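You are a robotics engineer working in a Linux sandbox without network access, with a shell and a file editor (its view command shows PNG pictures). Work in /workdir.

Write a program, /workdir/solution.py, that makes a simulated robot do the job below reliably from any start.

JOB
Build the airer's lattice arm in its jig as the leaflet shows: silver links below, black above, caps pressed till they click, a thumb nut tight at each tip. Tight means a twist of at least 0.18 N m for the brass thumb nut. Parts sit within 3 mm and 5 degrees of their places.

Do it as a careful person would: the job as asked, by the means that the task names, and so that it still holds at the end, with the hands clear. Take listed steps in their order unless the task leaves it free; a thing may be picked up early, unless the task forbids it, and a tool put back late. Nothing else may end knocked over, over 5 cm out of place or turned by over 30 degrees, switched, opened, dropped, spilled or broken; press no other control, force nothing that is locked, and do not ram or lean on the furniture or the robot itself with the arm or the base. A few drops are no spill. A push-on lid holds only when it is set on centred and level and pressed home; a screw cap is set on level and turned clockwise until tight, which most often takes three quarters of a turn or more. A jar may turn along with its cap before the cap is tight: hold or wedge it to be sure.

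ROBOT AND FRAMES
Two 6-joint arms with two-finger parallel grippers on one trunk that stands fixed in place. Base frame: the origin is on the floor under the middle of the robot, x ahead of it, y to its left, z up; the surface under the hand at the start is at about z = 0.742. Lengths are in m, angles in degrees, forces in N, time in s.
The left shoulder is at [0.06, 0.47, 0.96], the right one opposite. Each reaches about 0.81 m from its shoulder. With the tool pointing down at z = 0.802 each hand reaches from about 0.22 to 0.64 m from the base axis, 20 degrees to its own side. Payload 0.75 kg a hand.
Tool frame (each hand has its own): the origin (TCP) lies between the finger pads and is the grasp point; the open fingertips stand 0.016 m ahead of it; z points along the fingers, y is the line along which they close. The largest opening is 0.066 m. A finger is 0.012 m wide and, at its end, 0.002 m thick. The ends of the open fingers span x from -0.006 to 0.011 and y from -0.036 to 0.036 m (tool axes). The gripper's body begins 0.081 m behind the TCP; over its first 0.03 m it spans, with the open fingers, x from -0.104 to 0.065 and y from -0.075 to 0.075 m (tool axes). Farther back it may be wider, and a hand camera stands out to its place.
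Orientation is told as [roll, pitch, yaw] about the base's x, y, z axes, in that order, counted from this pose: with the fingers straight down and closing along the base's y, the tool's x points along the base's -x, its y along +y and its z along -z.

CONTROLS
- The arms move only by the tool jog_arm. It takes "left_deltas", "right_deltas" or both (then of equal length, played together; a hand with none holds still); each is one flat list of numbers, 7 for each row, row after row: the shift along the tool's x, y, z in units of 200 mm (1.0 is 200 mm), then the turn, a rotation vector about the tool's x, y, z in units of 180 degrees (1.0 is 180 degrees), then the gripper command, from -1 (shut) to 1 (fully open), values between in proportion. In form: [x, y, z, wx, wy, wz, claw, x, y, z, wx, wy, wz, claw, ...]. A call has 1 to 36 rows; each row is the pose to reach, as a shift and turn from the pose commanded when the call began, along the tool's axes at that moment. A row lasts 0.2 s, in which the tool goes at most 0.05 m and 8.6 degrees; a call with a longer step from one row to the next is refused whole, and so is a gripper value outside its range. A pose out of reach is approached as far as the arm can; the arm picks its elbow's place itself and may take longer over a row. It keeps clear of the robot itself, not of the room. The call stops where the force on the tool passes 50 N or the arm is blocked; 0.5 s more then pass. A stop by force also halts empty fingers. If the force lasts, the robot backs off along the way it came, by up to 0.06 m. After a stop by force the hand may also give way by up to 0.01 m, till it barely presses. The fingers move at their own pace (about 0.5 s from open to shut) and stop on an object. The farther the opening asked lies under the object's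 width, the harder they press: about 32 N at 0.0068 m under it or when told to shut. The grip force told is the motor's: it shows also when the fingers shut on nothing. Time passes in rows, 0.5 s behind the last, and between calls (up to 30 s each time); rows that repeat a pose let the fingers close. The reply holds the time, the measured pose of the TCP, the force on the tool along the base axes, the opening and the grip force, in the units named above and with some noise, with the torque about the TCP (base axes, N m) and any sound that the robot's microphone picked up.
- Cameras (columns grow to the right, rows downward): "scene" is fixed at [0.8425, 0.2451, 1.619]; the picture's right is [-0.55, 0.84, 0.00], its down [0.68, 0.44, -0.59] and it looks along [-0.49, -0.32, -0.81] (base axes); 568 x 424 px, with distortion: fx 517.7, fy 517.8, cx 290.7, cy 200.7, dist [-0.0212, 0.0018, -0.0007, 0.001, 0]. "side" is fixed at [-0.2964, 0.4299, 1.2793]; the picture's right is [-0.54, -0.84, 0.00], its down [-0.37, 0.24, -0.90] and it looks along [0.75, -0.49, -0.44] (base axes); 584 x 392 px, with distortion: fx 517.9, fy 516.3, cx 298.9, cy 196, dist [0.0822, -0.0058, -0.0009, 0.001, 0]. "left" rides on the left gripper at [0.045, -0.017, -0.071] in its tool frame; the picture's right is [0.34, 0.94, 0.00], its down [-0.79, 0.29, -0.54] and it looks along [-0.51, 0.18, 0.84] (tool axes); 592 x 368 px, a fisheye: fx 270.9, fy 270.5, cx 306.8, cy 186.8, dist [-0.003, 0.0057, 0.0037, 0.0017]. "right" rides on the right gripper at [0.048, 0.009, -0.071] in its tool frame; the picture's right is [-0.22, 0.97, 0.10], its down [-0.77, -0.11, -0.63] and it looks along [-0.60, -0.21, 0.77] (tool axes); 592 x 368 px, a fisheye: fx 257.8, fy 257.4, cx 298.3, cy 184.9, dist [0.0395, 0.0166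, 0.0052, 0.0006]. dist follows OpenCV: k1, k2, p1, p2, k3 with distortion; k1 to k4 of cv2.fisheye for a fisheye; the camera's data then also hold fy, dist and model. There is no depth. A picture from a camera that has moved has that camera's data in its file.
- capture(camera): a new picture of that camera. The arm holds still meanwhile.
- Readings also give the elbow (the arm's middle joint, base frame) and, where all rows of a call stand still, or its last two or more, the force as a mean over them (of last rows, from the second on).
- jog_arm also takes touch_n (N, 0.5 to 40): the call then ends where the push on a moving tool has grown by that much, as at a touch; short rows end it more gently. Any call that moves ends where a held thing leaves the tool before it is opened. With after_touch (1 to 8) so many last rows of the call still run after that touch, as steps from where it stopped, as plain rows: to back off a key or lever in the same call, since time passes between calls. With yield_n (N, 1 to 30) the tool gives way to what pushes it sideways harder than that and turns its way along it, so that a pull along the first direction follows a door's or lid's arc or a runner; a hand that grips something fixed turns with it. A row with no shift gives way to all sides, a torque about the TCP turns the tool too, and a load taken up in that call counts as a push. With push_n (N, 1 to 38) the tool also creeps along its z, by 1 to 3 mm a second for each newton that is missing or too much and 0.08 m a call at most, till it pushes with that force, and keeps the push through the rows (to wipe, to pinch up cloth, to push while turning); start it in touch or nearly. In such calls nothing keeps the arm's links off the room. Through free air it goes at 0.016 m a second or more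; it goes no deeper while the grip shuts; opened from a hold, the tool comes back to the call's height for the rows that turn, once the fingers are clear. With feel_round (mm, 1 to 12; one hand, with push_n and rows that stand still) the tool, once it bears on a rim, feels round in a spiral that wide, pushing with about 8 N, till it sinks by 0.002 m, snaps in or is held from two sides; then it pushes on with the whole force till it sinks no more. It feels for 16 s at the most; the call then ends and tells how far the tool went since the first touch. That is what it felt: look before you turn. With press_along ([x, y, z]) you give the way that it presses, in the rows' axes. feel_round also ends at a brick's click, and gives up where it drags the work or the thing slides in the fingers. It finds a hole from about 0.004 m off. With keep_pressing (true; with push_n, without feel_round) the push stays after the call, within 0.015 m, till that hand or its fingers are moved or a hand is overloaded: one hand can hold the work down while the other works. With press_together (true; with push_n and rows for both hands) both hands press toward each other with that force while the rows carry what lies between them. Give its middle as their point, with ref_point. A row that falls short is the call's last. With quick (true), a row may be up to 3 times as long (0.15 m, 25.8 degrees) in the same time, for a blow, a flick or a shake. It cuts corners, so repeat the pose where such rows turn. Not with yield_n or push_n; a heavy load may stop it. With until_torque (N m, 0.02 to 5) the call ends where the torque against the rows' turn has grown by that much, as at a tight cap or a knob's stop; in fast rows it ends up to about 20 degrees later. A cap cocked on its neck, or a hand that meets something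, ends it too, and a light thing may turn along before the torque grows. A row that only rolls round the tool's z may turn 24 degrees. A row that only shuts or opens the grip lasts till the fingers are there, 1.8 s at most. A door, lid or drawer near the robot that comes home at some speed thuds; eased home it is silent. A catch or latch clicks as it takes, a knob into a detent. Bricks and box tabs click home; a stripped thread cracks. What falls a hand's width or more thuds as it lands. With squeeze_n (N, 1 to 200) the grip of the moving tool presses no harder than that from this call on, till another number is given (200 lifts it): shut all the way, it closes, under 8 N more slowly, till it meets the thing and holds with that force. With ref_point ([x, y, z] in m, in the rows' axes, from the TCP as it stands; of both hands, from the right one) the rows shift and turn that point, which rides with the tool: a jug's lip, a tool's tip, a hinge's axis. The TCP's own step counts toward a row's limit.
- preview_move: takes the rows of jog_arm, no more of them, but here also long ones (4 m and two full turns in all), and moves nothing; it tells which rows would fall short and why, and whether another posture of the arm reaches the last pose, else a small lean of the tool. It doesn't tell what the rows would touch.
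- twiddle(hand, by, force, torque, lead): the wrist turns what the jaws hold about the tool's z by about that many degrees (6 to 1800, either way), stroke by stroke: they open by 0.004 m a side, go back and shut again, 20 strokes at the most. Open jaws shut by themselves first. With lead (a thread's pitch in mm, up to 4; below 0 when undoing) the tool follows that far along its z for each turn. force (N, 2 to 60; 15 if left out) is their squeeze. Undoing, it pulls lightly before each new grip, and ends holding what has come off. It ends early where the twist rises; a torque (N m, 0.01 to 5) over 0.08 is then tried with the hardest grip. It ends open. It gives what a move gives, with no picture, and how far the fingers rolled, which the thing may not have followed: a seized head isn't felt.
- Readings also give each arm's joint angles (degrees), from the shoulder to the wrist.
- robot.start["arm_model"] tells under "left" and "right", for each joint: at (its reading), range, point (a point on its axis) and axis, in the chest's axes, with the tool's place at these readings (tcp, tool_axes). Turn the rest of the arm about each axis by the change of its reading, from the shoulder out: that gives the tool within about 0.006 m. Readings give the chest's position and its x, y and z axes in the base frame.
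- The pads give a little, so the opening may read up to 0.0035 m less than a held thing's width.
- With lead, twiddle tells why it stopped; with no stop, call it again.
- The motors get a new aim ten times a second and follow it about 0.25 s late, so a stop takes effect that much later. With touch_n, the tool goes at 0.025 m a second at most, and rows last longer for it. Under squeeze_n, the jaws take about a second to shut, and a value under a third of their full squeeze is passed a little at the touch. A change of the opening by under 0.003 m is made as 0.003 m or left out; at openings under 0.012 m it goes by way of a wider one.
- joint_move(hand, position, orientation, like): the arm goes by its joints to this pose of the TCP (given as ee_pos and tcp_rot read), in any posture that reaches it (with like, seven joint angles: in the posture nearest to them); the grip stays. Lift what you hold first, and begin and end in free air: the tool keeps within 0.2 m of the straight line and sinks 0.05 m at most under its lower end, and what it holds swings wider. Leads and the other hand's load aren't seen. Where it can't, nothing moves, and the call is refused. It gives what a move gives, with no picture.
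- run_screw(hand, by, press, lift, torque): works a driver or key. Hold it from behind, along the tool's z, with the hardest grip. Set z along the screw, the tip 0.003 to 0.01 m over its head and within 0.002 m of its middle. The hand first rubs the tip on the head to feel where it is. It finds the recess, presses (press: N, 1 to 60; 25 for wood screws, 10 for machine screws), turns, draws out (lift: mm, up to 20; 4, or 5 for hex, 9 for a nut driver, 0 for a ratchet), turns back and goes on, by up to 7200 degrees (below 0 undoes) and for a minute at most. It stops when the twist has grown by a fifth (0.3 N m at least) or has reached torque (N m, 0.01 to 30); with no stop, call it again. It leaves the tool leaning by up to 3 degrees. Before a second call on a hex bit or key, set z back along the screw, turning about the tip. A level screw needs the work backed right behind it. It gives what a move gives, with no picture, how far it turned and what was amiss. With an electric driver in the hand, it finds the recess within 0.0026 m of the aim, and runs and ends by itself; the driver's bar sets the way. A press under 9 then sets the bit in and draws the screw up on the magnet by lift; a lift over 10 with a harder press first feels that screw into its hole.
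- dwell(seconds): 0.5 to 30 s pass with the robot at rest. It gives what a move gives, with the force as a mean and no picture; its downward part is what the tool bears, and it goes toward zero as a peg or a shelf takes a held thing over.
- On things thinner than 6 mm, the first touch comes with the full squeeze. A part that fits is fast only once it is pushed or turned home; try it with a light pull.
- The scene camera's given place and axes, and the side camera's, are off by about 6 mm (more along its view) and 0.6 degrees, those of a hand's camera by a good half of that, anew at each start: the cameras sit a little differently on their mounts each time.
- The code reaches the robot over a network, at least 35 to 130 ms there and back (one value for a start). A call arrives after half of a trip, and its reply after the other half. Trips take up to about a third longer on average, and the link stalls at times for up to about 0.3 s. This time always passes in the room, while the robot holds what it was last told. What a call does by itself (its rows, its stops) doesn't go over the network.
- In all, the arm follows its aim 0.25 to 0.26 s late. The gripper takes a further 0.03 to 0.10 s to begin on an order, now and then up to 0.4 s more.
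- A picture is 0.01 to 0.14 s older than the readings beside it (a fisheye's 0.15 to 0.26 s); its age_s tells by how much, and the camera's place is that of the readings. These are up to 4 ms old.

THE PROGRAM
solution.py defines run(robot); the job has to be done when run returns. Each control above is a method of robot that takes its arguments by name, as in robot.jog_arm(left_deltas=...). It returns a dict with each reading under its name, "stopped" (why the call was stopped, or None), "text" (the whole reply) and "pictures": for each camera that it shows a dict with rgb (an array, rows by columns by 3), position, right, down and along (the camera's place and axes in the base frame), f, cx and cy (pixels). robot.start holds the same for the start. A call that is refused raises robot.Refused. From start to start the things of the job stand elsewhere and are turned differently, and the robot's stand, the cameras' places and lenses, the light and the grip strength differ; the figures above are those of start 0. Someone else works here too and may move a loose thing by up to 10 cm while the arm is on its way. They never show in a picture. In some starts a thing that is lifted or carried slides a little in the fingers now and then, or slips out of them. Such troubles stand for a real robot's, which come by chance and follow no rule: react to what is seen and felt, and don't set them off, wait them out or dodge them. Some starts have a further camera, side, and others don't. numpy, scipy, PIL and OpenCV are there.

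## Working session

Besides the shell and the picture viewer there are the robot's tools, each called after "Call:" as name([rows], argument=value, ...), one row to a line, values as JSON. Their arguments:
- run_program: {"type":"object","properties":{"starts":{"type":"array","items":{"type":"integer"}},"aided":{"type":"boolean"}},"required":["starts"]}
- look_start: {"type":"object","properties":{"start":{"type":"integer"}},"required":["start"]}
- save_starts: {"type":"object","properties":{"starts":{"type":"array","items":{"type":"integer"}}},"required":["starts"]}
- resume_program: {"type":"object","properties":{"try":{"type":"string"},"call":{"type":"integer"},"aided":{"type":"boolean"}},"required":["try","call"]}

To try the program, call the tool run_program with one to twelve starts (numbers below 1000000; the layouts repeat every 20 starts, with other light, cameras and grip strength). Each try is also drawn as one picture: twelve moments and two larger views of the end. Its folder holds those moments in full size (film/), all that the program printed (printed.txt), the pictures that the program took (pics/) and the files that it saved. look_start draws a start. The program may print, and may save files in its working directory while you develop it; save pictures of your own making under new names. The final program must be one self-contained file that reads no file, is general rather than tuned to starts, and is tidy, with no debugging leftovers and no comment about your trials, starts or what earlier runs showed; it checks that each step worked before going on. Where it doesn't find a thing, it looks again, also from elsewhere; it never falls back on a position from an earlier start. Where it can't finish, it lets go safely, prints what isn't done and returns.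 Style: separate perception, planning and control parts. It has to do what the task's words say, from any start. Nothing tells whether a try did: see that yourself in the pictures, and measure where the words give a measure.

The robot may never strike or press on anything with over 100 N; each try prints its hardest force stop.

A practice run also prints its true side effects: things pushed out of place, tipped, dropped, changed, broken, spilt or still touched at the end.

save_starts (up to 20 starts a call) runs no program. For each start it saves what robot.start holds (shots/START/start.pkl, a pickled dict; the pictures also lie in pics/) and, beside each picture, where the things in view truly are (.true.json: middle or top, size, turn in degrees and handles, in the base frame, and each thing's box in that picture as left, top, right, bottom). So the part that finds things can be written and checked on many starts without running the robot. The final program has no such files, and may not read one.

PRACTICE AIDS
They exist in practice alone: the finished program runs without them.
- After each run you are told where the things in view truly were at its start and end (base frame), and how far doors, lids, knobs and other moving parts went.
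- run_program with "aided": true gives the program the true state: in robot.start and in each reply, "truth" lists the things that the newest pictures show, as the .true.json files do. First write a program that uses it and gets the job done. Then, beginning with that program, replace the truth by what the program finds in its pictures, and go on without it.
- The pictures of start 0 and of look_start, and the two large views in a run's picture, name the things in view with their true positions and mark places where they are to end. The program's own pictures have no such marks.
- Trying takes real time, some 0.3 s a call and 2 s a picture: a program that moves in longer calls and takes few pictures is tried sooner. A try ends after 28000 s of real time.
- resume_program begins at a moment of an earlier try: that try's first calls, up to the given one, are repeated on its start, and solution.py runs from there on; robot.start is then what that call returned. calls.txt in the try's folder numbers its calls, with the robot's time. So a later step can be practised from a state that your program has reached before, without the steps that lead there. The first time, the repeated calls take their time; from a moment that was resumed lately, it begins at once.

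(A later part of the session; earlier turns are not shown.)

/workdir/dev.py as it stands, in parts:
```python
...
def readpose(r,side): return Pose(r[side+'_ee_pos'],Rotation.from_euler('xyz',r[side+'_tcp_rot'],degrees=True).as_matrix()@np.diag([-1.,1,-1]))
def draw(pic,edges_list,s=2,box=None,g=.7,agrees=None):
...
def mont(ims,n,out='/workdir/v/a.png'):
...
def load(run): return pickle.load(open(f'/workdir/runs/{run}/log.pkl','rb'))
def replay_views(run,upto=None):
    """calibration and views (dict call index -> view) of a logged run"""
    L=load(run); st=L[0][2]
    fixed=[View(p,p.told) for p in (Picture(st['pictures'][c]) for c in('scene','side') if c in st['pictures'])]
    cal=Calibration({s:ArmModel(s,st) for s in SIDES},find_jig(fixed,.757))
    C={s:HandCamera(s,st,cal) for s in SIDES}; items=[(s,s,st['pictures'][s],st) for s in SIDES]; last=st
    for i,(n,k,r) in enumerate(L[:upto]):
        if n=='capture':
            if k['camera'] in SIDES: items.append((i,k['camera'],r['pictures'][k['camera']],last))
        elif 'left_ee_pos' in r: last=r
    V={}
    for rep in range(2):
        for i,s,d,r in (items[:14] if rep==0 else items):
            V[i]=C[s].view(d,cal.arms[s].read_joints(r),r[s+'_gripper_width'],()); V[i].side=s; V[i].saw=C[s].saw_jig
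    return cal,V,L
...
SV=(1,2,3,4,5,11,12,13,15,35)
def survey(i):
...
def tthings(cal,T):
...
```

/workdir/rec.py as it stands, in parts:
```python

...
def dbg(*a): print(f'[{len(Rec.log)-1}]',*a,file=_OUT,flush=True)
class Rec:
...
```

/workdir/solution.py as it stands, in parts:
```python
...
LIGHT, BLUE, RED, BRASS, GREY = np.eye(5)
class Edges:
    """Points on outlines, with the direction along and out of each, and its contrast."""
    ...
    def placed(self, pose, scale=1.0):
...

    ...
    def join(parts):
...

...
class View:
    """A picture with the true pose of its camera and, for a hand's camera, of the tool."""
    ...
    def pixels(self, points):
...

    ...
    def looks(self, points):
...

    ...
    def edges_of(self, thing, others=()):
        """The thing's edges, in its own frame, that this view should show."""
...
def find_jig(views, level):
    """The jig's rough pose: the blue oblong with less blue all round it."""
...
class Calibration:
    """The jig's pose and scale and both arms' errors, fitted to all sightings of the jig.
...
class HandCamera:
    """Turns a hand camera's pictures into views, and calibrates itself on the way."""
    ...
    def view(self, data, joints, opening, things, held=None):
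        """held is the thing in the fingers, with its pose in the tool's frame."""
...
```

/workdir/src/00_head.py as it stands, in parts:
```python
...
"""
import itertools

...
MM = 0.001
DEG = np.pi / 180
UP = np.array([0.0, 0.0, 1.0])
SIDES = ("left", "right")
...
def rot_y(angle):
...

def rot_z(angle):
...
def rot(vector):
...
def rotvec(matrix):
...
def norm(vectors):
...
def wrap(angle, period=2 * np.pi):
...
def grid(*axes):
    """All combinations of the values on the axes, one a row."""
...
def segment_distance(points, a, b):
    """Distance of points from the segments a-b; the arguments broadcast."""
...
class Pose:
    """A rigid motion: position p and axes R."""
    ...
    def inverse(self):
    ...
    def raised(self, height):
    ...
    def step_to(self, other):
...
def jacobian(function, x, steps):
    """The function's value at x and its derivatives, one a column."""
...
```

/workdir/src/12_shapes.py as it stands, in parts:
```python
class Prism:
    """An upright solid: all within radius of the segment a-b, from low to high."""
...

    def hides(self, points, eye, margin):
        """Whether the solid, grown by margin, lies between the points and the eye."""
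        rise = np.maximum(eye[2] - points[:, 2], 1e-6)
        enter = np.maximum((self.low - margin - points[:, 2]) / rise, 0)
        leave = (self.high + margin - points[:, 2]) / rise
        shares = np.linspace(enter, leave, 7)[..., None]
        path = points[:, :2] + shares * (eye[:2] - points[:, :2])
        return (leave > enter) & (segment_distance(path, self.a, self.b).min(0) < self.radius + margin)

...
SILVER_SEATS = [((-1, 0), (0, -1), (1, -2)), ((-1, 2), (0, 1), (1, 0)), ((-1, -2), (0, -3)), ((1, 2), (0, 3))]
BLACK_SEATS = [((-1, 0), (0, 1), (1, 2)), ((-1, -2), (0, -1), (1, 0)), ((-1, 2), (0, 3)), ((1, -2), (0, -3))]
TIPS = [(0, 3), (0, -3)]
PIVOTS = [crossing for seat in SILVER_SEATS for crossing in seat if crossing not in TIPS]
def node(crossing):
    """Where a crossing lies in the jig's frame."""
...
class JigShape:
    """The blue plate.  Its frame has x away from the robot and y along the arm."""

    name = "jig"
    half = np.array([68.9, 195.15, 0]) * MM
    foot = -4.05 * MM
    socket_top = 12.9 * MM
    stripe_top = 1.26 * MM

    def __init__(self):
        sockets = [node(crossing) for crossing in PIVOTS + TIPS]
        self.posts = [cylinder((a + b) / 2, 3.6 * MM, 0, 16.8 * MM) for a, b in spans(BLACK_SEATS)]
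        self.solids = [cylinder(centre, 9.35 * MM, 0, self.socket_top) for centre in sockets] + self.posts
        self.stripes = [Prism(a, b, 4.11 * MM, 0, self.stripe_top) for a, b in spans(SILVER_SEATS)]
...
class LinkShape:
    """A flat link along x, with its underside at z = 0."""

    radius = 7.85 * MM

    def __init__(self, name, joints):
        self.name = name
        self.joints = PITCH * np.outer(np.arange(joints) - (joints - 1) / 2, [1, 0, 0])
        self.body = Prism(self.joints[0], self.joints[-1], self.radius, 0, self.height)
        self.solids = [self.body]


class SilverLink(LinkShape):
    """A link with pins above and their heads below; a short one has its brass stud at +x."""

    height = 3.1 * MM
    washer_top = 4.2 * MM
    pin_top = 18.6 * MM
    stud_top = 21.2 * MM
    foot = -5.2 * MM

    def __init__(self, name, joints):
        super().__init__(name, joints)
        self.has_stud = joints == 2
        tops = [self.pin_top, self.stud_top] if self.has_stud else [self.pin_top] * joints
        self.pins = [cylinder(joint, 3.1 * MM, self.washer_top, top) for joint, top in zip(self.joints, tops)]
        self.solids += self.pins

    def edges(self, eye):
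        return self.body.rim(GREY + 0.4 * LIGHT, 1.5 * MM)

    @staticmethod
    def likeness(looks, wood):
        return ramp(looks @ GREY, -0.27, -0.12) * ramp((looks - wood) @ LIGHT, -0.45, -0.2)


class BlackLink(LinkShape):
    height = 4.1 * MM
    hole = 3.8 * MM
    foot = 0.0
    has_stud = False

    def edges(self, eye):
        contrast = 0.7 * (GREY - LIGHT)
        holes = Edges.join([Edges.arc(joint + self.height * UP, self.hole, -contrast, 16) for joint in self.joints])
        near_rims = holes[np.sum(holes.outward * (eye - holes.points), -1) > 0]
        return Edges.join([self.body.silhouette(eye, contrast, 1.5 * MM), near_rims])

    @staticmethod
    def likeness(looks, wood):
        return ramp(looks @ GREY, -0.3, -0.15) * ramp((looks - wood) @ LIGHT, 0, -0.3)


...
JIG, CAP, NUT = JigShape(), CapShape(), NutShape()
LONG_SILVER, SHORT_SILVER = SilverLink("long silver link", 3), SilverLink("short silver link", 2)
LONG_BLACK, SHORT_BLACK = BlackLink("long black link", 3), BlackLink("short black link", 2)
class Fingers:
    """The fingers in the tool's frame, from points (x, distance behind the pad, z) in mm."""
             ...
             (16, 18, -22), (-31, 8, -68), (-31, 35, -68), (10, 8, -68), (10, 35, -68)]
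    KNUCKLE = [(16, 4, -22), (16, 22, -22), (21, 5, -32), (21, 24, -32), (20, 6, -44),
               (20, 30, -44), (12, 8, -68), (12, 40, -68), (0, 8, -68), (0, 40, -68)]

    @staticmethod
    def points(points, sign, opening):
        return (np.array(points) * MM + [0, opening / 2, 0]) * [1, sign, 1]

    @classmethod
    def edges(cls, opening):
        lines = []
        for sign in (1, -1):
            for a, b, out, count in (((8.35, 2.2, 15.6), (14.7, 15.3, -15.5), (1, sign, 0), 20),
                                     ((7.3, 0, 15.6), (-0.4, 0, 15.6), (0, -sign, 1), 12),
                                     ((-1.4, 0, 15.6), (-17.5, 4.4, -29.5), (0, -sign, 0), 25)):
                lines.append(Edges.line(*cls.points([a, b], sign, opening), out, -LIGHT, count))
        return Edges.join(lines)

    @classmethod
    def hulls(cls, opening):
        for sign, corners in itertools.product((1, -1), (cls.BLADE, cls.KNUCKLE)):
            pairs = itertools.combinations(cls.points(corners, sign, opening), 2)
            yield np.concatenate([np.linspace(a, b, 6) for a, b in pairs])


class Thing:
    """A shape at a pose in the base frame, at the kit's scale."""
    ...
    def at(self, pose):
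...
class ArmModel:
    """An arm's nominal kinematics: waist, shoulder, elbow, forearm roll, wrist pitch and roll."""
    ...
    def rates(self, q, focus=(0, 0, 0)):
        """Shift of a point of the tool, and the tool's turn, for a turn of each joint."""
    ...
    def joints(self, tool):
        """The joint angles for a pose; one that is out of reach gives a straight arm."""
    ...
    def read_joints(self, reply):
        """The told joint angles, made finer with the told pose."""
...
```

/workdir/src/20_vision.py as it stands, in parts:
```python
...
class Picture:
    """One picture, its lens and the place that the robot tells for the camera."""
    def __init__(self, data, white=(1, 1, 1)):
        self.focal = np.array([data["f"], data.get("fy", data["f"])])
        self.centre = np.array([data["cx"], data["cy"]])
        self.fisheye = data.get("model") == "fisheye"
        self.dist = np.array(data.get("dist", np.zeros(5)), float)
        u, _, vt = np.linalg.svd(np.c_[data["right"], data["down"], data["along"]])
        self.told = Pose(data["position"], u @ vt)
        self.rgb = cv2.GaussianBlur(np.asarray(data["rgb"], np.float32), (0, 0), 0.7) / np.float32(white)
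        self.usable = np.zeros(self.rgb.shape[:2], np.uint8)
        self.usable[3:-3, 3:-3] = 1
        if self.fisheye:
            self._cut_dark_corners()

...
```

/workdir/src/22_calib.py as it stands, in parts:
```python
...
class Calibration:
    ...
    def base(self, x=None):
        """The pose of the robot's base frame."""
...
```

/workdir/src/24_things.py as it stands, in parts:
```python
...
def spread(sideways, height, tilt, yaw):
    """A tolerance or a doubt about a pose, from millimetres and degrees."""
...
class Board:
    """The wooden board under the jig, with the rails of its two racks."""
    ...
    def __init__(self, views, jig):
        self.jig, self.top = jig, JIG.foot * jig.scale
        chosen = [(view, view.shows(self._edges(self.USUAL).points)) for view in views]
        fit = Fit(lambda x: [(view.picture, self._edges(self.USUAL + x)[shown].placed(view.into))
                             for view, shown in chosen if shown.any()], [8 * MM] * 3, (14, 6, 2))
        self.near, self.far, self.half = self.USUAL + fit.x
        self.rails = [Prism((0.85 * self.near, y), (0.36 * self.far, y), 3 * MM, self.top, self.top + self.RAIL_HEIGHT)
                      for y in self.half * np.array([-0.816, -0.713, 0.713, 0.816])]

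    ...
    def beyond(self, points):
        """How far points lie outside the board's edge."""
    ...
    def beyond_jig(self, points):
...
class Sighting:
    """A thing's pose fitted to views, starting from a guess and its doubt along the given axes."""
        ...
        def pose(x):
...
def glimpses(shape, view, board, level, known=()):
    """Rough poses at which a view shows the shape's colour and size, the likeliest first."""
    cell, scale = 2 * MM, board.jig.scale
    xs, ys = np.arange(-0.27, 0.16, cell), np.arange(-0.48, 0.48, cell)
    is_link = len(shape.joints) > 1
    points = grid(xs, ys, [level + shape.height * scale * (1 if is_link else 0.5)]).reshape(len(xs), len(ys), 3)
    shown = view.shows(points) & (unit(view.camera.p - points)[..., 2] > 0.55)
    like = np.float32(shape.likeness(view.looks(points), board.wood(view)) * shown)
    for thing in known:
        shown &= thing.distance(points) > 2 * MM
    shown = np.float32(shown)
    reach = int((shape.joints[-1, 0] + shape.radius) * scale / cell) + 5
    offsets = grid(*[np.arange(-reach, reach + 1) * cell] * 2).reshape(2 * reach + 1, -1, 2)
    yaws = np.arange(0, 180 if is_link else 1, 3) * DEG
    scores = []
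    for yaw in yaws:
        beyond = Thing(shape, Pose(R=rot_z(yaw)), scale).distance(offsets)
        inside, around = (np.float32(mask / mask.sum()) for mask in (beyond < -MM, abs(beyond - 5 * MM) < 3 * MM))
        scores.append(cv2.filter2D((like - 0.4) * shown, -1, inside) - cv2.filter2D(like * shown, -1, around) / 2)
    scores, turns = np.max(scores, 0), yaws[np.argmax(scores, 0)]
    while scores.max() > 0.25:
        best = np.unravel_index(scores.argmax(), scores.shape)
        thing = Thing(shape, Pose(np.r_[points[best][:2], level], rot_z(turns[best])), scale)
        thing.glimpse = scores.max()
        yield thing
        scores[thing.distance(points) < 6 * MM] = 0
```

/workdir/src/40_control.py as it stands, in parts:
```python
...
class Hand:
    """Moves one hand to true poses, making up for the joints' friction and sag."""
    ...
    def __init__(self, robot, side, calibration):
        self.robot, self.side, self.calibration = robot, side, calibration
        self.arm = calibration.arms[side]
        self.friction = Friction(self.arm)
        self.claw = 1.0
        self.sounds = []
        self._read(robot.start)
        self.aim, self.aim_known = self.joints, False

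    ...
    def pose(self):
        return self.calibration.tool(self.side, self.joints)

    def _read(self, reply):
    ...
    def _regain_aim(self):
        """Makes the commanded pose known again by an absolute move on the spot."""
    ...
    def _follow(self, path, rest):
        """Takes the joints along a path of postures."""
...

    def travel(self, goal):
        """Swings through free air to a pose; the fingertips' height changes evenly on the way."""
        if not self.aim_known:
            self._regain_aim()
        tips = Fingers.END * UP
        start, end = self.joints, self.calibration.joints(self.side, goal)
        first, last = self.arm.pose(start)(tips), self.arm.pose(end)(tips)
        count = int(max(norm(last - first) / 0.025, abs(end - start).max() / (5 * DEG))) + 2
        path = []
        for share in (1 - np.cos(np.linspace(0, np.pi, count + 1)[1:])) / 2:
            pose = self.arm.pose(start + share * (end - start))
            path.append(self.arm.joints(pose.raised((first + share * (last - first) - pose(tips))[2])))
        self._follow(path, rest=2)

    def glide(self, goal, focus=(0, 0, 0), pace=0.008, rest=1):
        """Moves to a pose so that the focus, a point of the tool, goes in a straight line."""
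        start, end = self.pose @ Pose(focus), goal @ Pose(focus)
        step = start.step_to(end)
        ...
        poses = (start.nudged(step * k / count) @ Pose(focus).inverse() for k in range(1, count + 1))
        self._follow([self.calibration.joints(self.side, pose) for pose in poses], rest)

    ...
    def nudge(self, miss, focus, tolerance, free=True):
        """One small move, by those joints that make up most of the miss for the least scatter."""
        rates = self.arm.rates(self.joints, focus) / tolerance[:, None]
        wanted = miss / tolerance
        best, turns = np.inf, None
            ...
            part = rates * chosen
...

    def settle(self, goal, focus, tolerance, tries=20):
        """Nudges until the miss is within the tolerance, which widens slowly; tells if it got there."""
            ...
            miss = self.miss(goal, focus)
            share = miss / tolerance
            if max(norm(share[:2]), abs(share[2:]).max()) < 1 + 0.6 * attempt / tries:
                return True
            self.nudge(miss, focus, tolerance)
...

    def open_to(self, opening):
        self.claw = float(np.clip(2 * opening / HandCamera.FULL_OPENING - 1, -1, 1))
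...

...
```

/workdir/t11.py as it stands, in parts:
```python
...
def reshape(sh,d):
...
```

```bash
cd /workdir && sed -i 's/self.jig, self.top = jig, JIG.foot \* jig.scale/self.jig, self.top = jig, JIG.ground * jig.scale/' src/24_things.py && sed -i 's/^    foot = -4.05 \* MM/    foot = -4.05 * MM\n    ground = -6.1 * MM/' src/12_shapes.py && cat >> dev.py <<'E'
def commands(L,side):
    """per call: (index, commanded joints, measured joints, reply)"""
    A=ArmModel(side,L[0][2]); cmd=None; out=[]
    for i,(n,k,r) in enumerate(L):
        if n=='joint_move' and k['hand']==side: cmd=readpose({side+'_ee_pos':k['position'],side+'_tcp_rot':k['orientation']},side)
        elif n=='jog_arm' and side+'_deltas' in k and cmd:
            d=np.array(k[side+'_deltas'][-7:]); cmd=cmd@Pose(d[:3]*.2,rot(d[3:6]*np.pi))
            if r['stopped'] or len(k)>1+('squeeze_n' in k): cmd=None; continue
        else:
            if k.get('hand')==side: cmd=None
            continue
        out.append((i,A.joints(cmd),A.read_joints(r),r))
    return A,out
E
cat > t12.py <<'E'
from dev import *
for run in('008_start0',):
  L=load(run)
  for side in SIDES:
    A,O=commands(L,side)
    E=np.array([c-q for i,c,q,r in O]); Q=np.array([q for i,c,q,r in O]); T=np.array([A.rates(q).T@np.r_[r[side+'_force'],r[side+'_moment']] for i,c,q,r in O])
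    m=norm(np.diff(Q,axis=0))<.1; dE=np.diff(E,axis=0)[m]; dT=np.diff(T,axis=0)[m]
    print(side,m.sum()); 
    for j in range(6): print(j,'K %.1f / %.1f'%(-(dE[:,j]@dT[:,j])/(dE[:,j]@dE[:,j]),-(dT[:,j]@dT[:,j])/(dE[:,j]@dT[:,j])),'tau pct',np.percentile(T[:,j],[2,25,50,75,98]))
print(L[-1][2]['text'])
E
python t12.py
```

```text
left 57
0 K -0.9 / -242916.9 tau pct [-0.64 -0.19 -0.03  0.22  0.5 ]
1 K 34.2 / 70.3 tau pct [-1.58 -0.3   0.23  0.74  2.07]
2 K 191.5 / 921.1 tau pct [-2.47 -0.58  0.49  1.27  2.87]
3 K 6.3 / 358.9 tau pct [-0.2  -0.06 -0.01  0.07  0.21]
4 K 81.6 / 807.1 tau pct [-1.63 -0.36  0.46  0.86  2.13]
5 K 2.3 / 123.7 tau pct [-0.06 -0.02 -0.    0.03  0.06]
right 0
0 K nan / nan tau pct [-0.25 -0.22 -0.04  0.22  0.44]
1 K nan / nan tau pct [-0.88 -0.06  0.12  0.73  1.25]
2 K nan / nan tau pct [-2.19 -1.69  1.62  2.86  3.06]
3 K nan / nan tau pct [-0.13 -0.06 -0.03  0.05  0.18]
4 K nan / nan tau pct [-1.55 -1.14  1.23  1.64  1.8 ]
5 K nan / nan tau pct [-0.03 -0.01  0.    0.01  0.06]
time_s: 151.1
left_ee_pos: [0.3475, 0.1663, 0.8524]
left_tcp_rot: [0.3, -1.5, -86.7]
left_force: [-0.4, 0.4, -4.3]
left_moment: [-0.14, -0.16, 0.02]
left_gripper_width: 0.066
left_finger_force: 0.1
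left_joint angles: [46.2, 21.2, 0.0, 102.5, 0.9, 55.0, -41.0]
left_elbow: [0.173, 0.3519, 1.2181]
right_ee_pos: [0.3059, -0.3634, 0.9605]
right_tcp_rot: [-3.7, -1.6, 19.5]
right_force: [4.8, 2.9, 0.3]
right_moment: [0.05, -0.12, 0.07]
right_gripper_width: 0.066
right_finger_force: 0.1
right_joint angles: [26.3, -14.4, 0.0, 125.1, -4.1, 68.3, 8.3]
right_elbow: [0.0451, -0.478, 1.265]
left joints allow a turn about the tool's z of: [130.0, -210.0]
chest position: [-0.0001, -0.0, 0.9601]
chest axes: [[1.0, 0.0, 0.0], [0.0, 1.0, 0.0], [0.0, 0.0, 1.0]]/workdir/t12.py:9: RuntimeWarning: invalid value encountered in scalar divide
  for j in range(6): print(j,'K %.1f / %.1f'%(-(dE[:,j]@dT[:,j])/(dE[:,j]@dE[:,j]),-(dT[:,j]@dT[:,j])/(dE[:,j]@dT[:,j])),'tau pct',np.percentile(T[:,j],[2,25,50,75,98]))
```

```bash
cd /workdir
python - <<'E'
p='src/12_shapes.py'; s=open(p).read()
s=s.replace('''        self.body = Prism(self.joints[0], self.joints[-1], self.radius, 0, self.height)
        self.solids = [self.body]
''','''        self.body = Prism(self.joints[0], self.joints[-1], self.radius, 0, self.height)
        self.solids = [self.body]
        self.symmetries = [0, np.pi]
''')
s=s.replace('''    radius = 7.85 * MM

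''','''    is_link = True

''')
s=s.replace('''    height = 3.1 * MM
    washer''','''    radius = 8.0 * MM
    height = 3.0 * MM
    washer''')
s=s.replace('''        self.solids += self.pins
''','''        self.solids += self.pins
        if self.has_stud:
            self.symmetries = [0]
''')
s=s.replace('''    height = 4.1 * MM
    hole = 3.8''','''    radius = 7.9 * MM
    height = 4.0 * MM
    hole = 3.6''')
s=s.replace('''    has_stud = False
    joints = np.zeros((1, 3))
''','''    is_link = has_stud = False
    joints = np.zeros((1, 3))
    symmetries = np.arange(0, 360, 15) * DEG
''')
s=s.replace('''    def hides(self, points, eye, margin):
        points, eye = self.local''','''    def solids(self):
        """Upright solids that enclose the thing."""
        solids = []
        for solid in self.shape.solids:
            ends = self.point([np.r_[end, z] for end in (solid.a, solid.b) for z in (solid.low, solid.high)])
            radius = solid.radius * self.scale
            solids.append(Prism(ends[0], ends[-1], radius, ends[:, 2].min(),
                                ends[:, 2].max() + radius * np.sin(self.pose.tilt)))
        return solids

    def hides(self, points, eye, margin):
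        points, eye = self.local''')
open(p,'w').write(s)

p='src/24_things.py'; s=open(p).read()
s=s.replace('''    is_link = len(shape.joints) > 1
''','').replace('if is_link','if shape.is_link')
open(p,'w').write(s)

p='src/40_control.py'; s=open(p).read()
s=s.replace('''        self.sounds = []
''','''        self.trim = Pose()
''')
s=s.replace('''        return self.calibration.tool(self.side, self.joints)
''','''        return self.trim @ self.calibration.tool(self.side, self.joints)

    def seen_at(self, pose):
        """Corrects the hand's pose, for moves nearby, by what its camera showed."""
        self.trim = pose @ self.calibration.tool(self.side, self.joints).inverse()

    def _posture(self, pose):
        return self.calibration.joints(self.side, self.trim.inverse() @ pose)

    def _rates(self, focus):
        return jacobian(lambda turns: (self.pose @ Pose(focus)).step_to(
            self.trim @ self.calibration.tool(self.side, self.joints + turns) @ Pose(focus)), np.zeros(6), [1e-5] * 6)[1]
''')
a=s.index('    def travel('); b=s.index('    def glide(')
s=s[:a]+'''    def travel(self, goal):
        """Goes through free air to a pose, turning about the vertical the way that the wrist allows."""
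        if not self.aim_known:
            self._regain_aim()
        self.trim = Pose()
        start, turns = self.pose, self._posture(goal) - self.joints
        by_joints = turns[0] - turns[5]
        yaw = by_joints + wrap(Pose(R=goal.R @ start.R.T).yaw - by_joints)
        tilt = rotvec(rot_z(-yaw) @ goal.R @ start.R.T)
        count = int(max(norm(goal.p - start.p) / 0.025, np.hypot(yaw, norm(tilt)) / (5 * DEG))) + 2
        shares = (1 - np.cos(np.linspace(0, np.pi, count + 1)[1:])) / 2
        self._follow([self._posture(Pose(start.p + share * (goal.p - start.p),
                                         rot_z(share * yaw) @ rot(share * tilt) @ start.R))
                      for share in shares], rest=2)

'''+s[b:]
s=s.replace("self.calibration.joints(self.side, pose) for pose in poses","self._posture(pose) for pose in poses")
s=s.replace("self.arm.rates(self.joints, focus) / tol","self._rates(focus) / tol")
open(p,'w').write(s)
E
cat > src/30_plan.py <<'E'
# =============================================================================
# Planning
# =============================================================================

def pointing(position, heading, lean):
    """The tool with its fingers down, their tips leaning toward the heading and its camera behind."""
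    return Pose(position, rot_z(heading) @ rot_y(np.pi - lean))


def pinch(point, heading, lean, depth, across=(Fingers.FRONT + Fingers.BACK) / 2):
    """The tool with the point between its pads and its fingertips' lowest corner depth below that."""
    tool = pointing(point, heading, lean)
    corner = Fingers.FRONT if lean > 0 else Fingers.BACK
    behind = (depth - (corner - across) * np.sin(lean)) / np.cos(lean)
    return tool @ Pose((-across, 0, behind - Fingers.END))


def seat(shape, crossings, scale):
    """The thing as it is to sit in the finished arm."""
    first, last = node(crossings[0]), node(crossings[-1])
    height = JIG.socket_top
    if not isinstance(shape, SilverLink):
        height += SilverLink.washer_top + (0 if shape.is_link else BlackLink.height)
    yaw = np.arctan2(last[1] - first[1], last[0] - first[0])
    return Thing(shape, Pose(((first + last) / 2 + height * UP) * scale, rot_z(yaw)), scale)


class Obstacles:
    """All that stands on the bench, for telling how much room there is."""

    def __init__(self, board, things):
        self.board = board
        solids = board.rails + [solid for thing in [board.jig, *things] for solid in thing.solids()]
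        self.a, self.b, self.radius, self.high = (np.array([getattr(solid, name) for solid in solids])
                                                  for name in ("a", "b", "radius", "high"))

    def room(self, points):
        """For each point, the distance from the nearest solid."""
        beside = segment_distance(points[..., None, :2], self.a, self.b) - self.radius
        return np.maximum(beside, points[..., None, 2] - self.high).min(-1)


class Planner:
    """Chooses hands and grips."""

    PLAY = 5 * MM
    LEANS = np.arange(0, 36, 5) * DEG

    def __init__(self, calibration):
        self.calibration = calibration

    @classmethod
    def opening(cls, thing):
        return 2 * (thing.shape.radius * thing.scale + cls.PLAY)

    def strain(self, side, tool):
        """How awkward a pose is for an arm; infinite if it can't work there."""
        _, _, elbow, twist, pitch, roll = abs(self.calibration.joints(side, tool.raised(0.03))) / DEG
        if elbow < 36 or twist > 100 or not 15 < pitch < 105 or roll > 165:
            return np.inf
        return (max(0, 65 - elbow) / 15) ** 2 + (roll / 130) ** 2 + (twist / 60) ** 2

    def grips(self, thing):
        """The ways to take a thing, as a cost and the tool's pose in the thing's frame."""
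        shape, scale = thing.shape, thing.scale
        middle = shape.height * scale / 2
        if shape is NUT:
            return [(0, pinch(middle * UP, 0, 0, middle - 3 * MM, across=0))]
        if shape is CAP:
            return [((lean / (15 * DEG)) ** 2, pinch(middle * UP, 0, lean, middle - 2.5 * MM)) for lean in self.LEANS]
        grips, end = [], shape.joints[-1, 0] * scale
        for inset, heading, lean in grid(np.arange(20, 61, 8) * MM, [0, np.pi][:1 + shape.has_stud], self.LEANS):
            point = ((inset * scale - end) * np.cos(heading), 0, middle)
            cost = (lean / (20 * DEG)) ** 2 + ((inset - min(end, 52 * MM)) / (20 * MM)) ** 2
            grips.append((cost, pinch(point, heading, lean, middle + 3 * MM + 3 * MM * np.sin(lean))))
        return grips

    def stance(self, side, thing, grip, obstacles):
        """The best use of a grip, as a cost and the thing, turned by one of its symmetries."""
        options = [thing.at(thing.pose @ Pose(R=rot_z(turn))) for turn in thing.shape.symmetries]
        outline = Fingers.outline(self.opening(thing))
        best = np.inf, None
        for cost, option in sorted(((self.strain(side, o.pose @ grip), o) for o in options), key=lambda o: o[0]):
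            if cost >= best[0]:
                break
            room = obstacles.room((option.pose @ grip)(outline)).min()
            cost += (max(0, 4 * MM - room) / (1.5 * MM)) ** 2
            if cost < best[0]:
                best = cost, option
        return best

    def transfer(self, thing, goal, obstacles, sides=SIDES):
        """The best way for one hand to bring a thing to a goal."""
        best = Transfer(np.inf, None, None, thing, goal)
        for side, (cost, grip) in itertools.product(sides, self.grips(thing)):
            if cost < best.cost:
                placing, end = self.stance(side, goal, grip, obstacles)
                if cost + placing < best.cost:
                    taking, start = self.stance(side, thing, grip, obstacles)
                    if cost + placing + taking < best.cost:
                        best = Transfer(cost + placing + taking, side, grip, start, end)
        return best


Transfer = namedtuple("Transfer", "cost side grip thing goal")


E
sed -i 's/^import itertools/import itertools\nfrom collections import namedtuple/' src/00_head.py
python - <<'E'
p='/workdir/src/12_shapes.py'; s=open(p).read()
s=s.replace('''    @classmethod
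    def hulls(''','''    @classmethod
    def outline(cls, opening):
        """Points along the corners of both blades, from the tips up."""
        tips, roots = np.array(cls.BLADE[:4]), [(16, 3.5, -22), (16, 18, -22), (-15, 3.5, -22), (-15, 18, -22)]
        points = np.concatenate([tips + share * (roots - tips) for share in (0, 0.1, 0.2, 0.4, 0.7, 1)])
        points = np.r_[points, (tips[:2] + tips[2:]) / 2]
        return np.concatenate([cls.points(points, sign, opening) for sign in (1, -1)])

    @classmethod
    def hulls(''')
open(p,'w').write(s)
E
cat > t13.py <<'E'
from dev import *
import time
print(start(0)['arm_model']['left']['range'])
for i in SV:
    cal,V,T=survey(i); B=Board([V[2],V[3],V[8],V[9]],cal.jig); TT=tthings(cal,T); P=Planner(cal); t0=time.time(); o=''
    jobs=[(sh,c) for sh,c in zip([LONG_SILVER]*2+[SHORT_SILVER]*2+[LONG_BLACK]*2+[SHORT_BLACK]*2,SILVER_SEATS+BLACK_SEATS)]+[(CAP,[c]) for c in PIVOTS]+[(NUT,[TIPS[0]])]
    done=[]
    for sh,c in jobs:
        g=seat(sh,c,cal.scale)
        tr,t=min(((P.transfer(t,g,Obstacles(B,[k for k in TT if k is not t]+done)),t) for t in TT if t.shape is sh),key=lambda a:a[0].cost)
        o+=' %s%.0f/%.0f'%((tr.side or '-')[0],tr.cost,180-tr.grip.tilt/DEG if tr.grip else 0)
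        if sh.is_link: TT.remove(t)
        done.append(g)
    print(i,cal.base().inverse().p[:2],o,round(time.time()-t0,1))
E
python t13.py
```

```text
[[-175.0, 175.0], [-104.0, 70.0], [0.0, 0.0], [2.0, 178.0], [-175.0, 175.0], [-105.0, 126.0], [-175.0, 175.0]]
1 [0.52 0.01]  l4/25 l1/10 -inf/0 l0/5 r5/30 r2/10 -inf/0 r2/15 r2/20 r2/20 r3/20 l0/0 l2/15 l6/30 r0/5 l2/15 l0/0 2.6
2 [ 0.47 -0.01]  l3/25 l0/5 -inf/0 l1/0 r3/20 r1/5 r8/35 r1/5 r1/10 r1/10 r1/10 l0/0 l2/10 r4/25 r0/0 l1/10 l0/0 2.7
3 [ 0.46 -0.02]  l3/25 l1/5 l27/35 l1/5 r3/20 r2/0 r8/35 r0/0 r0/10 r0/5 r0/5 l0/0 l2/15 r2/20 r0/0 l2/15 l0/0 2.8
4 [ 0.49 -0.04]  l5/30 l2/10 -inf/0 l1/5 r2/15 r1/5 r7/35 r1/5 r0/10 r0/10 r1/10 l0/0 l3/20 r3/25 r0/0 l2/15 l0/0 2.8
5 [0.52 0.01]  l3/25 l2/5 -inf/0 l2/10 r5/30 r2/15 -inf/0 r1/10 l2/15 r2/20 r2/20 l0/0 l3/15 l7/30 r0/5 l3/20 l0/0 2.7
11 [ 0.44 -0.07]  l5/35 l1/15 -inf/0 l1/5 r1/10 r1/0 r3/25 r0/0 r0/0 r0/0 r0/0 l1/5 r1/10 r1/10 r0/0 l3/15 l0/0 2.4
12 [0.45 0.02]  l2/20 l0/0 l30/35 l1/5 r3/20 r1/0 -inf/0 r0/5 r1/10 r1/10 r1/10 l0/0 l1/0 l4/20 r0/0 l0/0 l0/0 2.5
13 [ 0.47 -0.03]  l4/25 l1/10 -inf/0 l1/5 r2/15 r1/5 r19/35 r0/0 r0/10 r0/5 r0/5 l0/0 l2/15 r2/20 r0/0 l2/15 l0/0 2.7
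15 [ 0.47 -0.01]  l3/25 l1/5 -inf/0 l1/5 r3/20 r1/0 r21/35 r1/0 r1/10 r0/5 r0/5 l0/0 l2/10 r3/25 r0/0 l2/15 l0/0 2.7
35 [ 0.47 -0.01]  l3/25 l1/5 -inf/0 l1/5 r3/20 r1/0 r21/35 r1/0 r1/10 r0/5 r0/5 l0/0 l2/10 r3/25 r0/0 l2/10 l0/0 2.7
```

```bash
cd /workdir && python - <<'E'
p='src/30_plan.py'; s=open(p).read()
a=s.index('    def transfer(')
s=s[:a]+'''    def ways(self, thing, obstacles):
        """All the ways in which a hand can hold a thing where it is."""
        ways = []
        for side, (cost, grip) in itertools.product(SIDES, self.grips(thing)):
            more, turned = self.stance(side, thing, grip, obstacles)
            if turned:
                ways.append(Transfer(cost + more, side, grip, turned, turned))
        return sorted(ways, key=lambda way: way.cost)

    def transfer(self, ways, goal, obstacles):
        """The best of these ways to bring the thing to a goal."""
        best = NO_WAY
        for way in ways:
            if way.cost < best.cost:
                more, turned = self.stance(way.side, goal, way.grip, obstacles)
                if way.cost + more < best.cost:
                    best = way._replace(cost=way.cost + more, goal=turned)
        return best

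    def free_spots(self, thing, obstacles, count):
        """Level places with room for the thing where both arms reach well, the best first."""
        board, base = obstacles.board, self.calibration.base()
        yaws = np.arange(0, 360, 15) * DEG if thing.shape.is_link else [0]
        spots = grid(np.arange(board.near, 0.03, 0.008), np.arange(-0.2, 0.2, 0.012), yaws)
        rim = thing.shape.body.rim(GREY, 6 * MM).points * thing.scale
        rims = np.array([Pose((x, y, board.top), rot_z(yaw))(rim) for x, y, yaw in spots])
        from_jig = board.beyond_jig(rims)
        level = np.minimum(-board.beyond(rims).max(1) - 4 * MM, np.maximum(from_jig.min(1), -from_jig.max(1)))
        spots, rims = spots[level > 2 * MM], rims[level > 2 * MM]
        room = np.array([obstacles.room(points).min() for points in rims])
        reach = np.max([norm(spots[:, :2] - base(arm.shoulder)[:2]) for arm in self.calibration.arms.values()], 0)
        crowding = (np.maximum(0, 14 * MM - room) / (4 * MM)) ** 2
        rank = crowding + np.maximum(0, reach - 0.56) / 0.03 + np.random.default_rng(0).random(len(spots))
        for index in [index for index in np.argsort(rank) if room[index] > 3 * MM][:count]:
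            x, y, yaw = spots[index]
            height = board.level(spots[index]) - thing.shape.foot * thing.scale
            yield crowding[index], thing.at(Pose((x, y, height), rot_z(yaw)))

    def relay(self, ways, goal, obstacles):
        """The best move to a free spot from which a hand can take the thing on to the goal."""
        onward, best = self.ways(goal, obstacles)[:30], NO_WAY
        for cost, spot in self.free_spots(goal, obstacles, 80):
            cost += self.transfer(onward, spot, obstacles).cost
            if cost < best.cost:
                first = self.transfer(ways[:30], spot, obstacles)
                if cost + first.cost < best.cost:
                    best = first._replace(cost=cost + first.cost)
        return best


'''
s=s.replace('''class Planner:''','''# One hand takes the thing with the grip and brings it to the goal.
Transfer = namedtuple("Transfer", "cost side grip thing goal")
NO_WAY = Transfer(np.inf, None, None, None, None)


class Planner:''')
open(p,'w').write(s)
p='src/40_control.py'; s=open(p).read()
s=s.replace('''    def open_to(''','''    def sink(self, goal, focus, tolerance, stride=2.5 * MM):
        """Goes down toward a goal in short steps until something bears the hand; tells the height left."""
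        stalls, miss = 0, self.miss(goal, focus)
        while stalls < 3 and miss[2] < 1.5 * MM:
            before = miss[2]
            miss[2] = -stride * (1 + 0.7 * stalls)
            self.nudge(miss, focus, tolerance, free=False)
            miss = self.miss(goal, focus)
            dbg('  sink',miss[:3]*1e3,miss[3:]/DEG,self.force)
            stalls = stalls + 1 if miss[2] - before < 0.5 * MM else 0
        return -miss[2]

    def open_to(''')
s=s.replace('''            share = miss / tolerance
''','''            share = miss / tolerance
            dbg('  settle',miss[:3]*1e3,miss[3:]/DEG)
''')
open(p,'w').write(s)
E
echo "def dbg(*a): pass" >> dev.py
cat > e9.py <<'E'
class Job:
    CRUISE = 0.055
    def __init__(self, robot):
        self.robot=robot; st=robot.start
        views=[View(p,p.told) for p in (Picture(st['pictures'][c]) for c in('scene','side') if c in st['pictures'])]
        self.cal=Calibration({s:ArmModel(s,st) for s in SIDES},find_jig(views,.757))
        self.hands={s:Hand(robot,s,self.cal) for s in SIDES}; self.cameras={s:HandCamera(s,st,self.cal) for s in SIDES}
        self.things=[]; self.fitted=[]; self.busy=None
        for s in SIDES: self.cameras[s].view(st['pictures'][s],self.hands[s].joints,self.hands[s].opening,())
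        for s in SIDES: self.park(s)
        V={}
        for s,g in zip(SIDES,(1,-1)):
            V[s]=[]
            for x,y,z,hd,ln in((-.04,.28,.18,0,-18),(-.14,.09,.17,0,-8),(-.01,.05,.11,-45,22),(0,.12,.09,-90,15),(.0,.15,.08,45,0),(.0,.26,.12,-90,0)):
                self.use(s).travel(pointing((x,g*y,z),g*hd*DEG,ln*DEG)); V[s].append(self.look(s))
        L,R=V['left'],V['right']; self.board=B=Board(L[:2]+R[:2],self.cal.jig)
        for sh,vs,n in((LONG_SILVER,[L[5],L[0]],2),(SHORT_SILVER,[L[5],L[0]],2),(LONG_BLACK,[R[5],R[0]],2),(SHORT_BLACK,[R[5],R[0]],2),(CAP,[R[1],L[1]],8),(CAP,[L[1],R[1]],8),(NUT,L[:2],1),(NUT,R[:2],1)):
            for g in itertools.islice(glimpses(sh,vs[-1],B,B.top+B.RAIL_HEIGHT*sh.is_link,self.things),n):
                S=Sighting(g,vs,self.things,spread(5,1 if sh.is_link else 5,.1,4)); t=S.thing; t.views=list(vs)
                if S.share<.7: continue
                if sh.has_stud:
                    b=[np.mean(vs[-1].looks(t.point(j+np.outer([.010,.014,.018],UP)))@BRASS) for j in sh.joints]; dbg('stud',b)
                    if b[0]>b[1]: t.pose=t.pose@Pose(R=rot_z(np.pi))
                self.things.append(t); dbg('found',sh.name,ps(t.pose),S.share)
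    def park(self,s):
        g=1 if s=='left' else -1
        self.hands[s].travel(self.cal.base()@pointing((.3,g*.36,.93),-g*20*DEG,0))
    def use(self,s):
        if self.busy not in(None,s): self.park(self.busy)
        self.busy=s; return self.hands[s]
    def look(self,s,held=None):
        h=self.hands[s]; C=self.cameras[s]; v=C.view(self.robot.capture(camera=s)['pictures'][s],h.joints,h.opening,self.things,held); h.seen_at(v.tool)
        d=self.cal.tool(s,h.joints).step_to(v.tool)
        dbg('look',s,C.saw_jig,C.fit.count,round(C.fit.share,2),d[:3]*1e3,d[3:]/DEG); keep(v,self.things,held); return v
    def confirm(self,t,v,doubt=None):
        S=Sighting(t,t.views+[v],[k for k in self.things if k is not t],spread(2,1,.2,2) if doubt is None else doubt)
        dbg('confirm',t.shape.name,S.count,round(S.share,2),round(S.last_share,2),S.step[:3]*1e3,S.step[3:]/DEG); t.pose=S.thing.pose; t.views.append(v)
    def track(self,s,held):
        v=self.look(s,held); S=Sighting(held.at(v.tool@held.pose),[v],(),np.r_[1*MM,.5*MM,.5*MM,np.array([1,2,2])*DEG],axes=v.tool.R)
        dbg('track',S.count,round(S.share,2),S.step[:3]*1e3,S.step[3:]/DEG,'sd',S.doubt[:3]*1e3,S.doubt[3:]/DEG); held.pose=v.tool.inverse()@S.thing.pose
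    def above(self,tool): return tool.raised(self.CRUISE-tool(Fingers.END*UP)[2])
    def take(self,t,tr):
        s=tr.side; h=self.use(s); t.pose=tr.thing.pose; focus=tr.grip.inverse()(t.shape.height/2*UP); pad=np.r_[.003,0,.011]
        h.claw=1.0
        h.travel(self.above(t.pose@tr.grip)); self.confirm(t,self.look(s))
        h.open_to(Planner.opening(t)); tool=t.pose@tr.grip
        h.glide(tool.raised(.016)); h.settle(tool.raised(.016),pad,spread(1.2,3,1.5,1.5))
        h.glide(tool.raised(.003),pace=.004); h.settle(tool,pad,spread(.6,.5,1,1))
        held=t.at(h.pose.inverse()@t.pose); dbg('before',ps(held.pose))
        h.open_to(0); dbg('shut',h.opening*1e3,2e3*t.shape.radius*t.scale,h.miss(tool,pad)[:3]*1e3)
        self.things.remove(t)
        h.glide(tool.raised(.012),pace=.004); self.track(s,held)
        h.glide(self.above(tool)); dbg('held',ps(held.pose),h.opening*1e3)
        return held
    def put(self,s,held,goal,entry):
        h=self.hands[s]; tol=spread(.4,1,.8,.35) if held.shape.is_link else spread(.35,1,1.5,10)
        h.travel(self.above(goal.pose@held.pose.inverse())); self.track(s,held)
        tool=goal.pose@held.pose.inverse()
        h.glide(tool.raised(entry+.007),held.pose.p); self.track(s,held)
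        tool=goal.pose@held.pose.inverse(); f=held.pose.p
        h.settle(tool.raised(entry+.002),f,tol)
        left=h.sink(tool,f,tol); dbg('left',left*1e3); self.track(s,held)
    def release(self,s,held):
        h=self.hands[s]; t=held.at(h.pose@held.pose); t.views=[]; tool=h.pose
        h.nudge(np.r_[0,0,-1e-5,0,0,0],held.pose.p,spread(.01,.01,.01,.01),False)
        h.open_to(Planner.opening(t)); h.glide(tool.raised(.02),pace=.005); h.claw=1.0; h.glide(self.above(tool)); self.things.append(t)
        self.confirm(t,self.look(s),spread(2,2,1,2)); return t
    def move(self,sh,c,stop=False):
        P=Planner(self.cal); g=seat(sh,c,self.cal.scale)
        while True:
            opts=[]
            for t in self.things:
                if t.shape is sh and t not in self.fitted:
                    O=Obstacles(self.board,[k for k in self.things if k is not t]); W=P.ways(t,O); tr=P.transfer(W,g,O); opts.append((tr.cost,tr,t,True))
                    if tr.cost>9 and sh.is_link and len(sh.joints)==2: tr=P.relay(W,g,O); opts.append((tr.cost+5,tr,t,False))
            _,tr,t,final=min(opts,key=lambda o:o[0]); dbg('=== PLAN',sh.name,c,tr.side,round(tr.cost,1),'lean',180-tr.grip.tilt/DEG,tr.grip.p*1e3,final,ps(tr.goal.pose))
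            held=self.take(t,tr); goal=tr.goal
            entry=0 if not final else (.0052 if isinstance(sh,SilverLink) else .013 if sh is NUT else .0104 if sh is CAP else .017 if sh is SHORT_BLACK else .0144)*g.scale
            if not final and isinstance(sh,BlackLink): entry=.004
            self.put(tr.side,held,goal,entry)
            if stop: return tr.side,held,goal
            t=self.release(tr.side,held); d=goal.pose.step_to(t.pose); dbg('RESULT',d[:3]*1e3,d[3:]/DEG)
            if final: self.fitted.append(t); return
def run(robot):
    J=Job(robot)
    for sh,c in list(zip([LONG_SILVER]*2+[SHORT_SILVER]*2+[LONG_BLACK]*2+[SHORT_BLACK]*2,SILVER_SEATS+BLACK_SEATS)):
        J.move(sh,c); snapshot(J)
E
cat >> rec.py <<'E'
def ps(p): return '(%.1f %.1f %.1f y%.1f t%.1f)'%(*(p.p*1e3),p.yaw/DEG,p.tilt/DEG)
_KEEP={}
def _raw(t): return t and (t.shape.name,t.pose.p,t.pose.R,t.scale)
def keep(v,things,held):
    _KEEP[len(Rec.log)-1]=dict(cam=(v.camera.p,v.camera.R),tool=(v.tool.p,v.tool.R),things=[_raw(t) for t in things],held=_raw(held),usable=np.packbits(v.picture.usable),white=v.picture.white)
    _pk.dump(_KEEP,open('keep.pkl','wb'))
class _P(_pk.Pickler):
    def persistent_id(s,o):
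        if isinstance(o,Rec): return 'robot'
        if isinstance(o,type) and globals().get(o.__name__) is o: return o.__name__
        for n in('JIG','CAP','NUT','LONG_SILVER','SHORT_SILVER','LONG_BLACK','SHORT_BLACK'):
            if o is globals()[n]: return n
def snapshot(J):
    for t in J.things: t.views=[]
    for c in J.cameras.values(): c.finger_pictures=[None]*9
    with open(f'snap{len(Rec.log)-1}.pkl','wb') as f: _P(f).dump(J)
    dbg('SNAP')
E
sed -i 's|^        self.usable = np.zeros(self.rgb.shape\[:2\], np.uint8)|        self.white = white  # dbg\n&|' src/20_vision.py
cat >> dev.py <<'E'
SH={s.name:s for s in(CAP,NUT,LONG_SILVER,SHORT_SILVER,LONG_BLACK,SHORT_BLACK)}
def ps(p): return '(%.1f %.1f %.1f y%.1f t%.1f)'%(*(p.p*1e3),p.yaw/DEG,p.tilt/DEG)
class Run:
    def __init__(s,run): s.L=load(run); s.K=pickle.load(open(f'/workdir/runs/{run}/keep.pkl','rb'))
    def __getitem__(s,i):
        k=s.K[i]; n,kw,r=s.L[i]; p=Picture(r['pictures'][kw['camera']],k['white']); p.usable=np.unpackbits(k['usable'])[:p.usable.size].reshape(p.usable.shape)
        v=View(p,Pose(*k['cam']),Pose(*k['tool'])); T=lambda t:t and Thing(SH[t[0]],Pose(t[1],t[2]),t[3])
        v.things=[T(t) for t in k['things']]; v.held=T(k['held']); v.side=kw['camera']; return v
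def show(R,ids,n=3,s=1,zoom=None,marks=True):
    ims=[]
    for i in ids:
        v=R[i]; ts=v.things+([v.held.at(v.tool@v.held.pose)] if v.held else [])
        E=[v.edges_of(t,[k for k in ts if k is not t]).placed(v.into@t.pose,t.scale) for t in ts] if marks else []
        c=v.pixels(v.tool([[.01,0,.012]]))[0]; box=zoom and (c[0]-zoom[0]/2,c[1]-zoom[1]/2,c[0]+zoom[0]/2,c[1]+zoom[1]/2)
        im=draw(v.picture,[Edges.join(E)] if E else [],s,box); cv2.putText(im,str(i),(2,14),0,.5,(0,255,255)); ims.append(im)
    mont(ims,n)
E
cat src/*.py e9.py rec.py > solution.py; python -c "exec(open('solution.py').read())"; rm -f dev.txt
```

```text
(no output)
```

Call:
run_program(starts=[0], aided=true)

```text
start 0: the program ran to its end; ended at 518 s after 403 calls; force stops 0; side effects: none; picture: runs/010_start0/film.png
truly, at the start (base frame, m): long silver link middle [0.459, 0.272, 0.773], turned 99.0 degrees; long silver link middle [0.427, 0.278, 0.773], turned 100.0 degrees; short silver link middle [0.371, 0.268, 0.775], turned 57.0 degrees; short silver link middle [0.318, 0.274, 0.775], turned -93.0 degrees; long black link middle [0.49, -0.329, 0.769], turned 99.0 degrees; long black link middle [0.441, -0.324, 0.769], turned 92.0 degrees; short black link middle [0.396, -0.327, 0.769], turned -69.0 degrees; short black link middle [0.346, -0.329, 0.769], turned -104.0 degrees; red pivot cap middle [0.305, 0.079, 0.759], turned -165.0 degrees; red pivot cap middle [0.272, -0.043, 0.748], turned 62.0 degrees; red pivot cap middle [0.309, -0.052, 0.759], turned -50.0 degrees; red pivot cap middle [0.323, -0.123, 0.759], turned -29.0 degrees; red pivot cap middle [0.342, 0.038, 0.759], turned 68.0 degrees; red pivot cap middle [0.366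, 0.012, 0.759], turned 56.0 degrees; brass thumb nut middle [0.29, 0.167, 0.759], turned 177.0 degrees; red pivot cap middle [0.344, -0.064, 0.759], turned -175.0 degrees
truly, at the end (base frame, m): long silver link middle [0.458, 0.029, 0.784], turned 131.0 degrees; long silver link middle [0.459, -0.084, 0.78], turned 132.0 degrees; short silver link middle [0.476, 0.116, 0.781], turned -48.0 degrees; short silver link middle [0.438, -0.17, 0.781], turned 132.0 degrees; long black link middle [0.443, 0.034, 0.789], turned 53.0 degrees; long black link middle [0.459, -0.085, 0.783], turned 51.0 degrees; short black link middle [0.408, 0.125, 0.763], turned 52.0 degrees; short black link middle [0.487, -0.168, 0.78], turned -128.0 degrees; red pivot cap middle [0.305, 0.079, 0.759], turned -165.0 degrees; red pivot cap middle [0.272, -0.043, 0.748], turned 62.0 degrees; red pivot cap middle [0.309, -0.052, 0.759], turned -50.0 degrees; red pivot cap middle [0.323, -0.123, 0.759], turned -29.0 degrees; red pivot cap middle [0.343, 0.038, 0.759], turned 68.0 degrees; red pivot cap middle [0.366, 0.012, 0.759], turned 56.0 degrees; brass thumb nut middle [0.29, 0.166, 0.759], turned 177.0 degrees; red pivot cap middle [0.344, -0.064, 0.759], turned -175.0 degrees
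```

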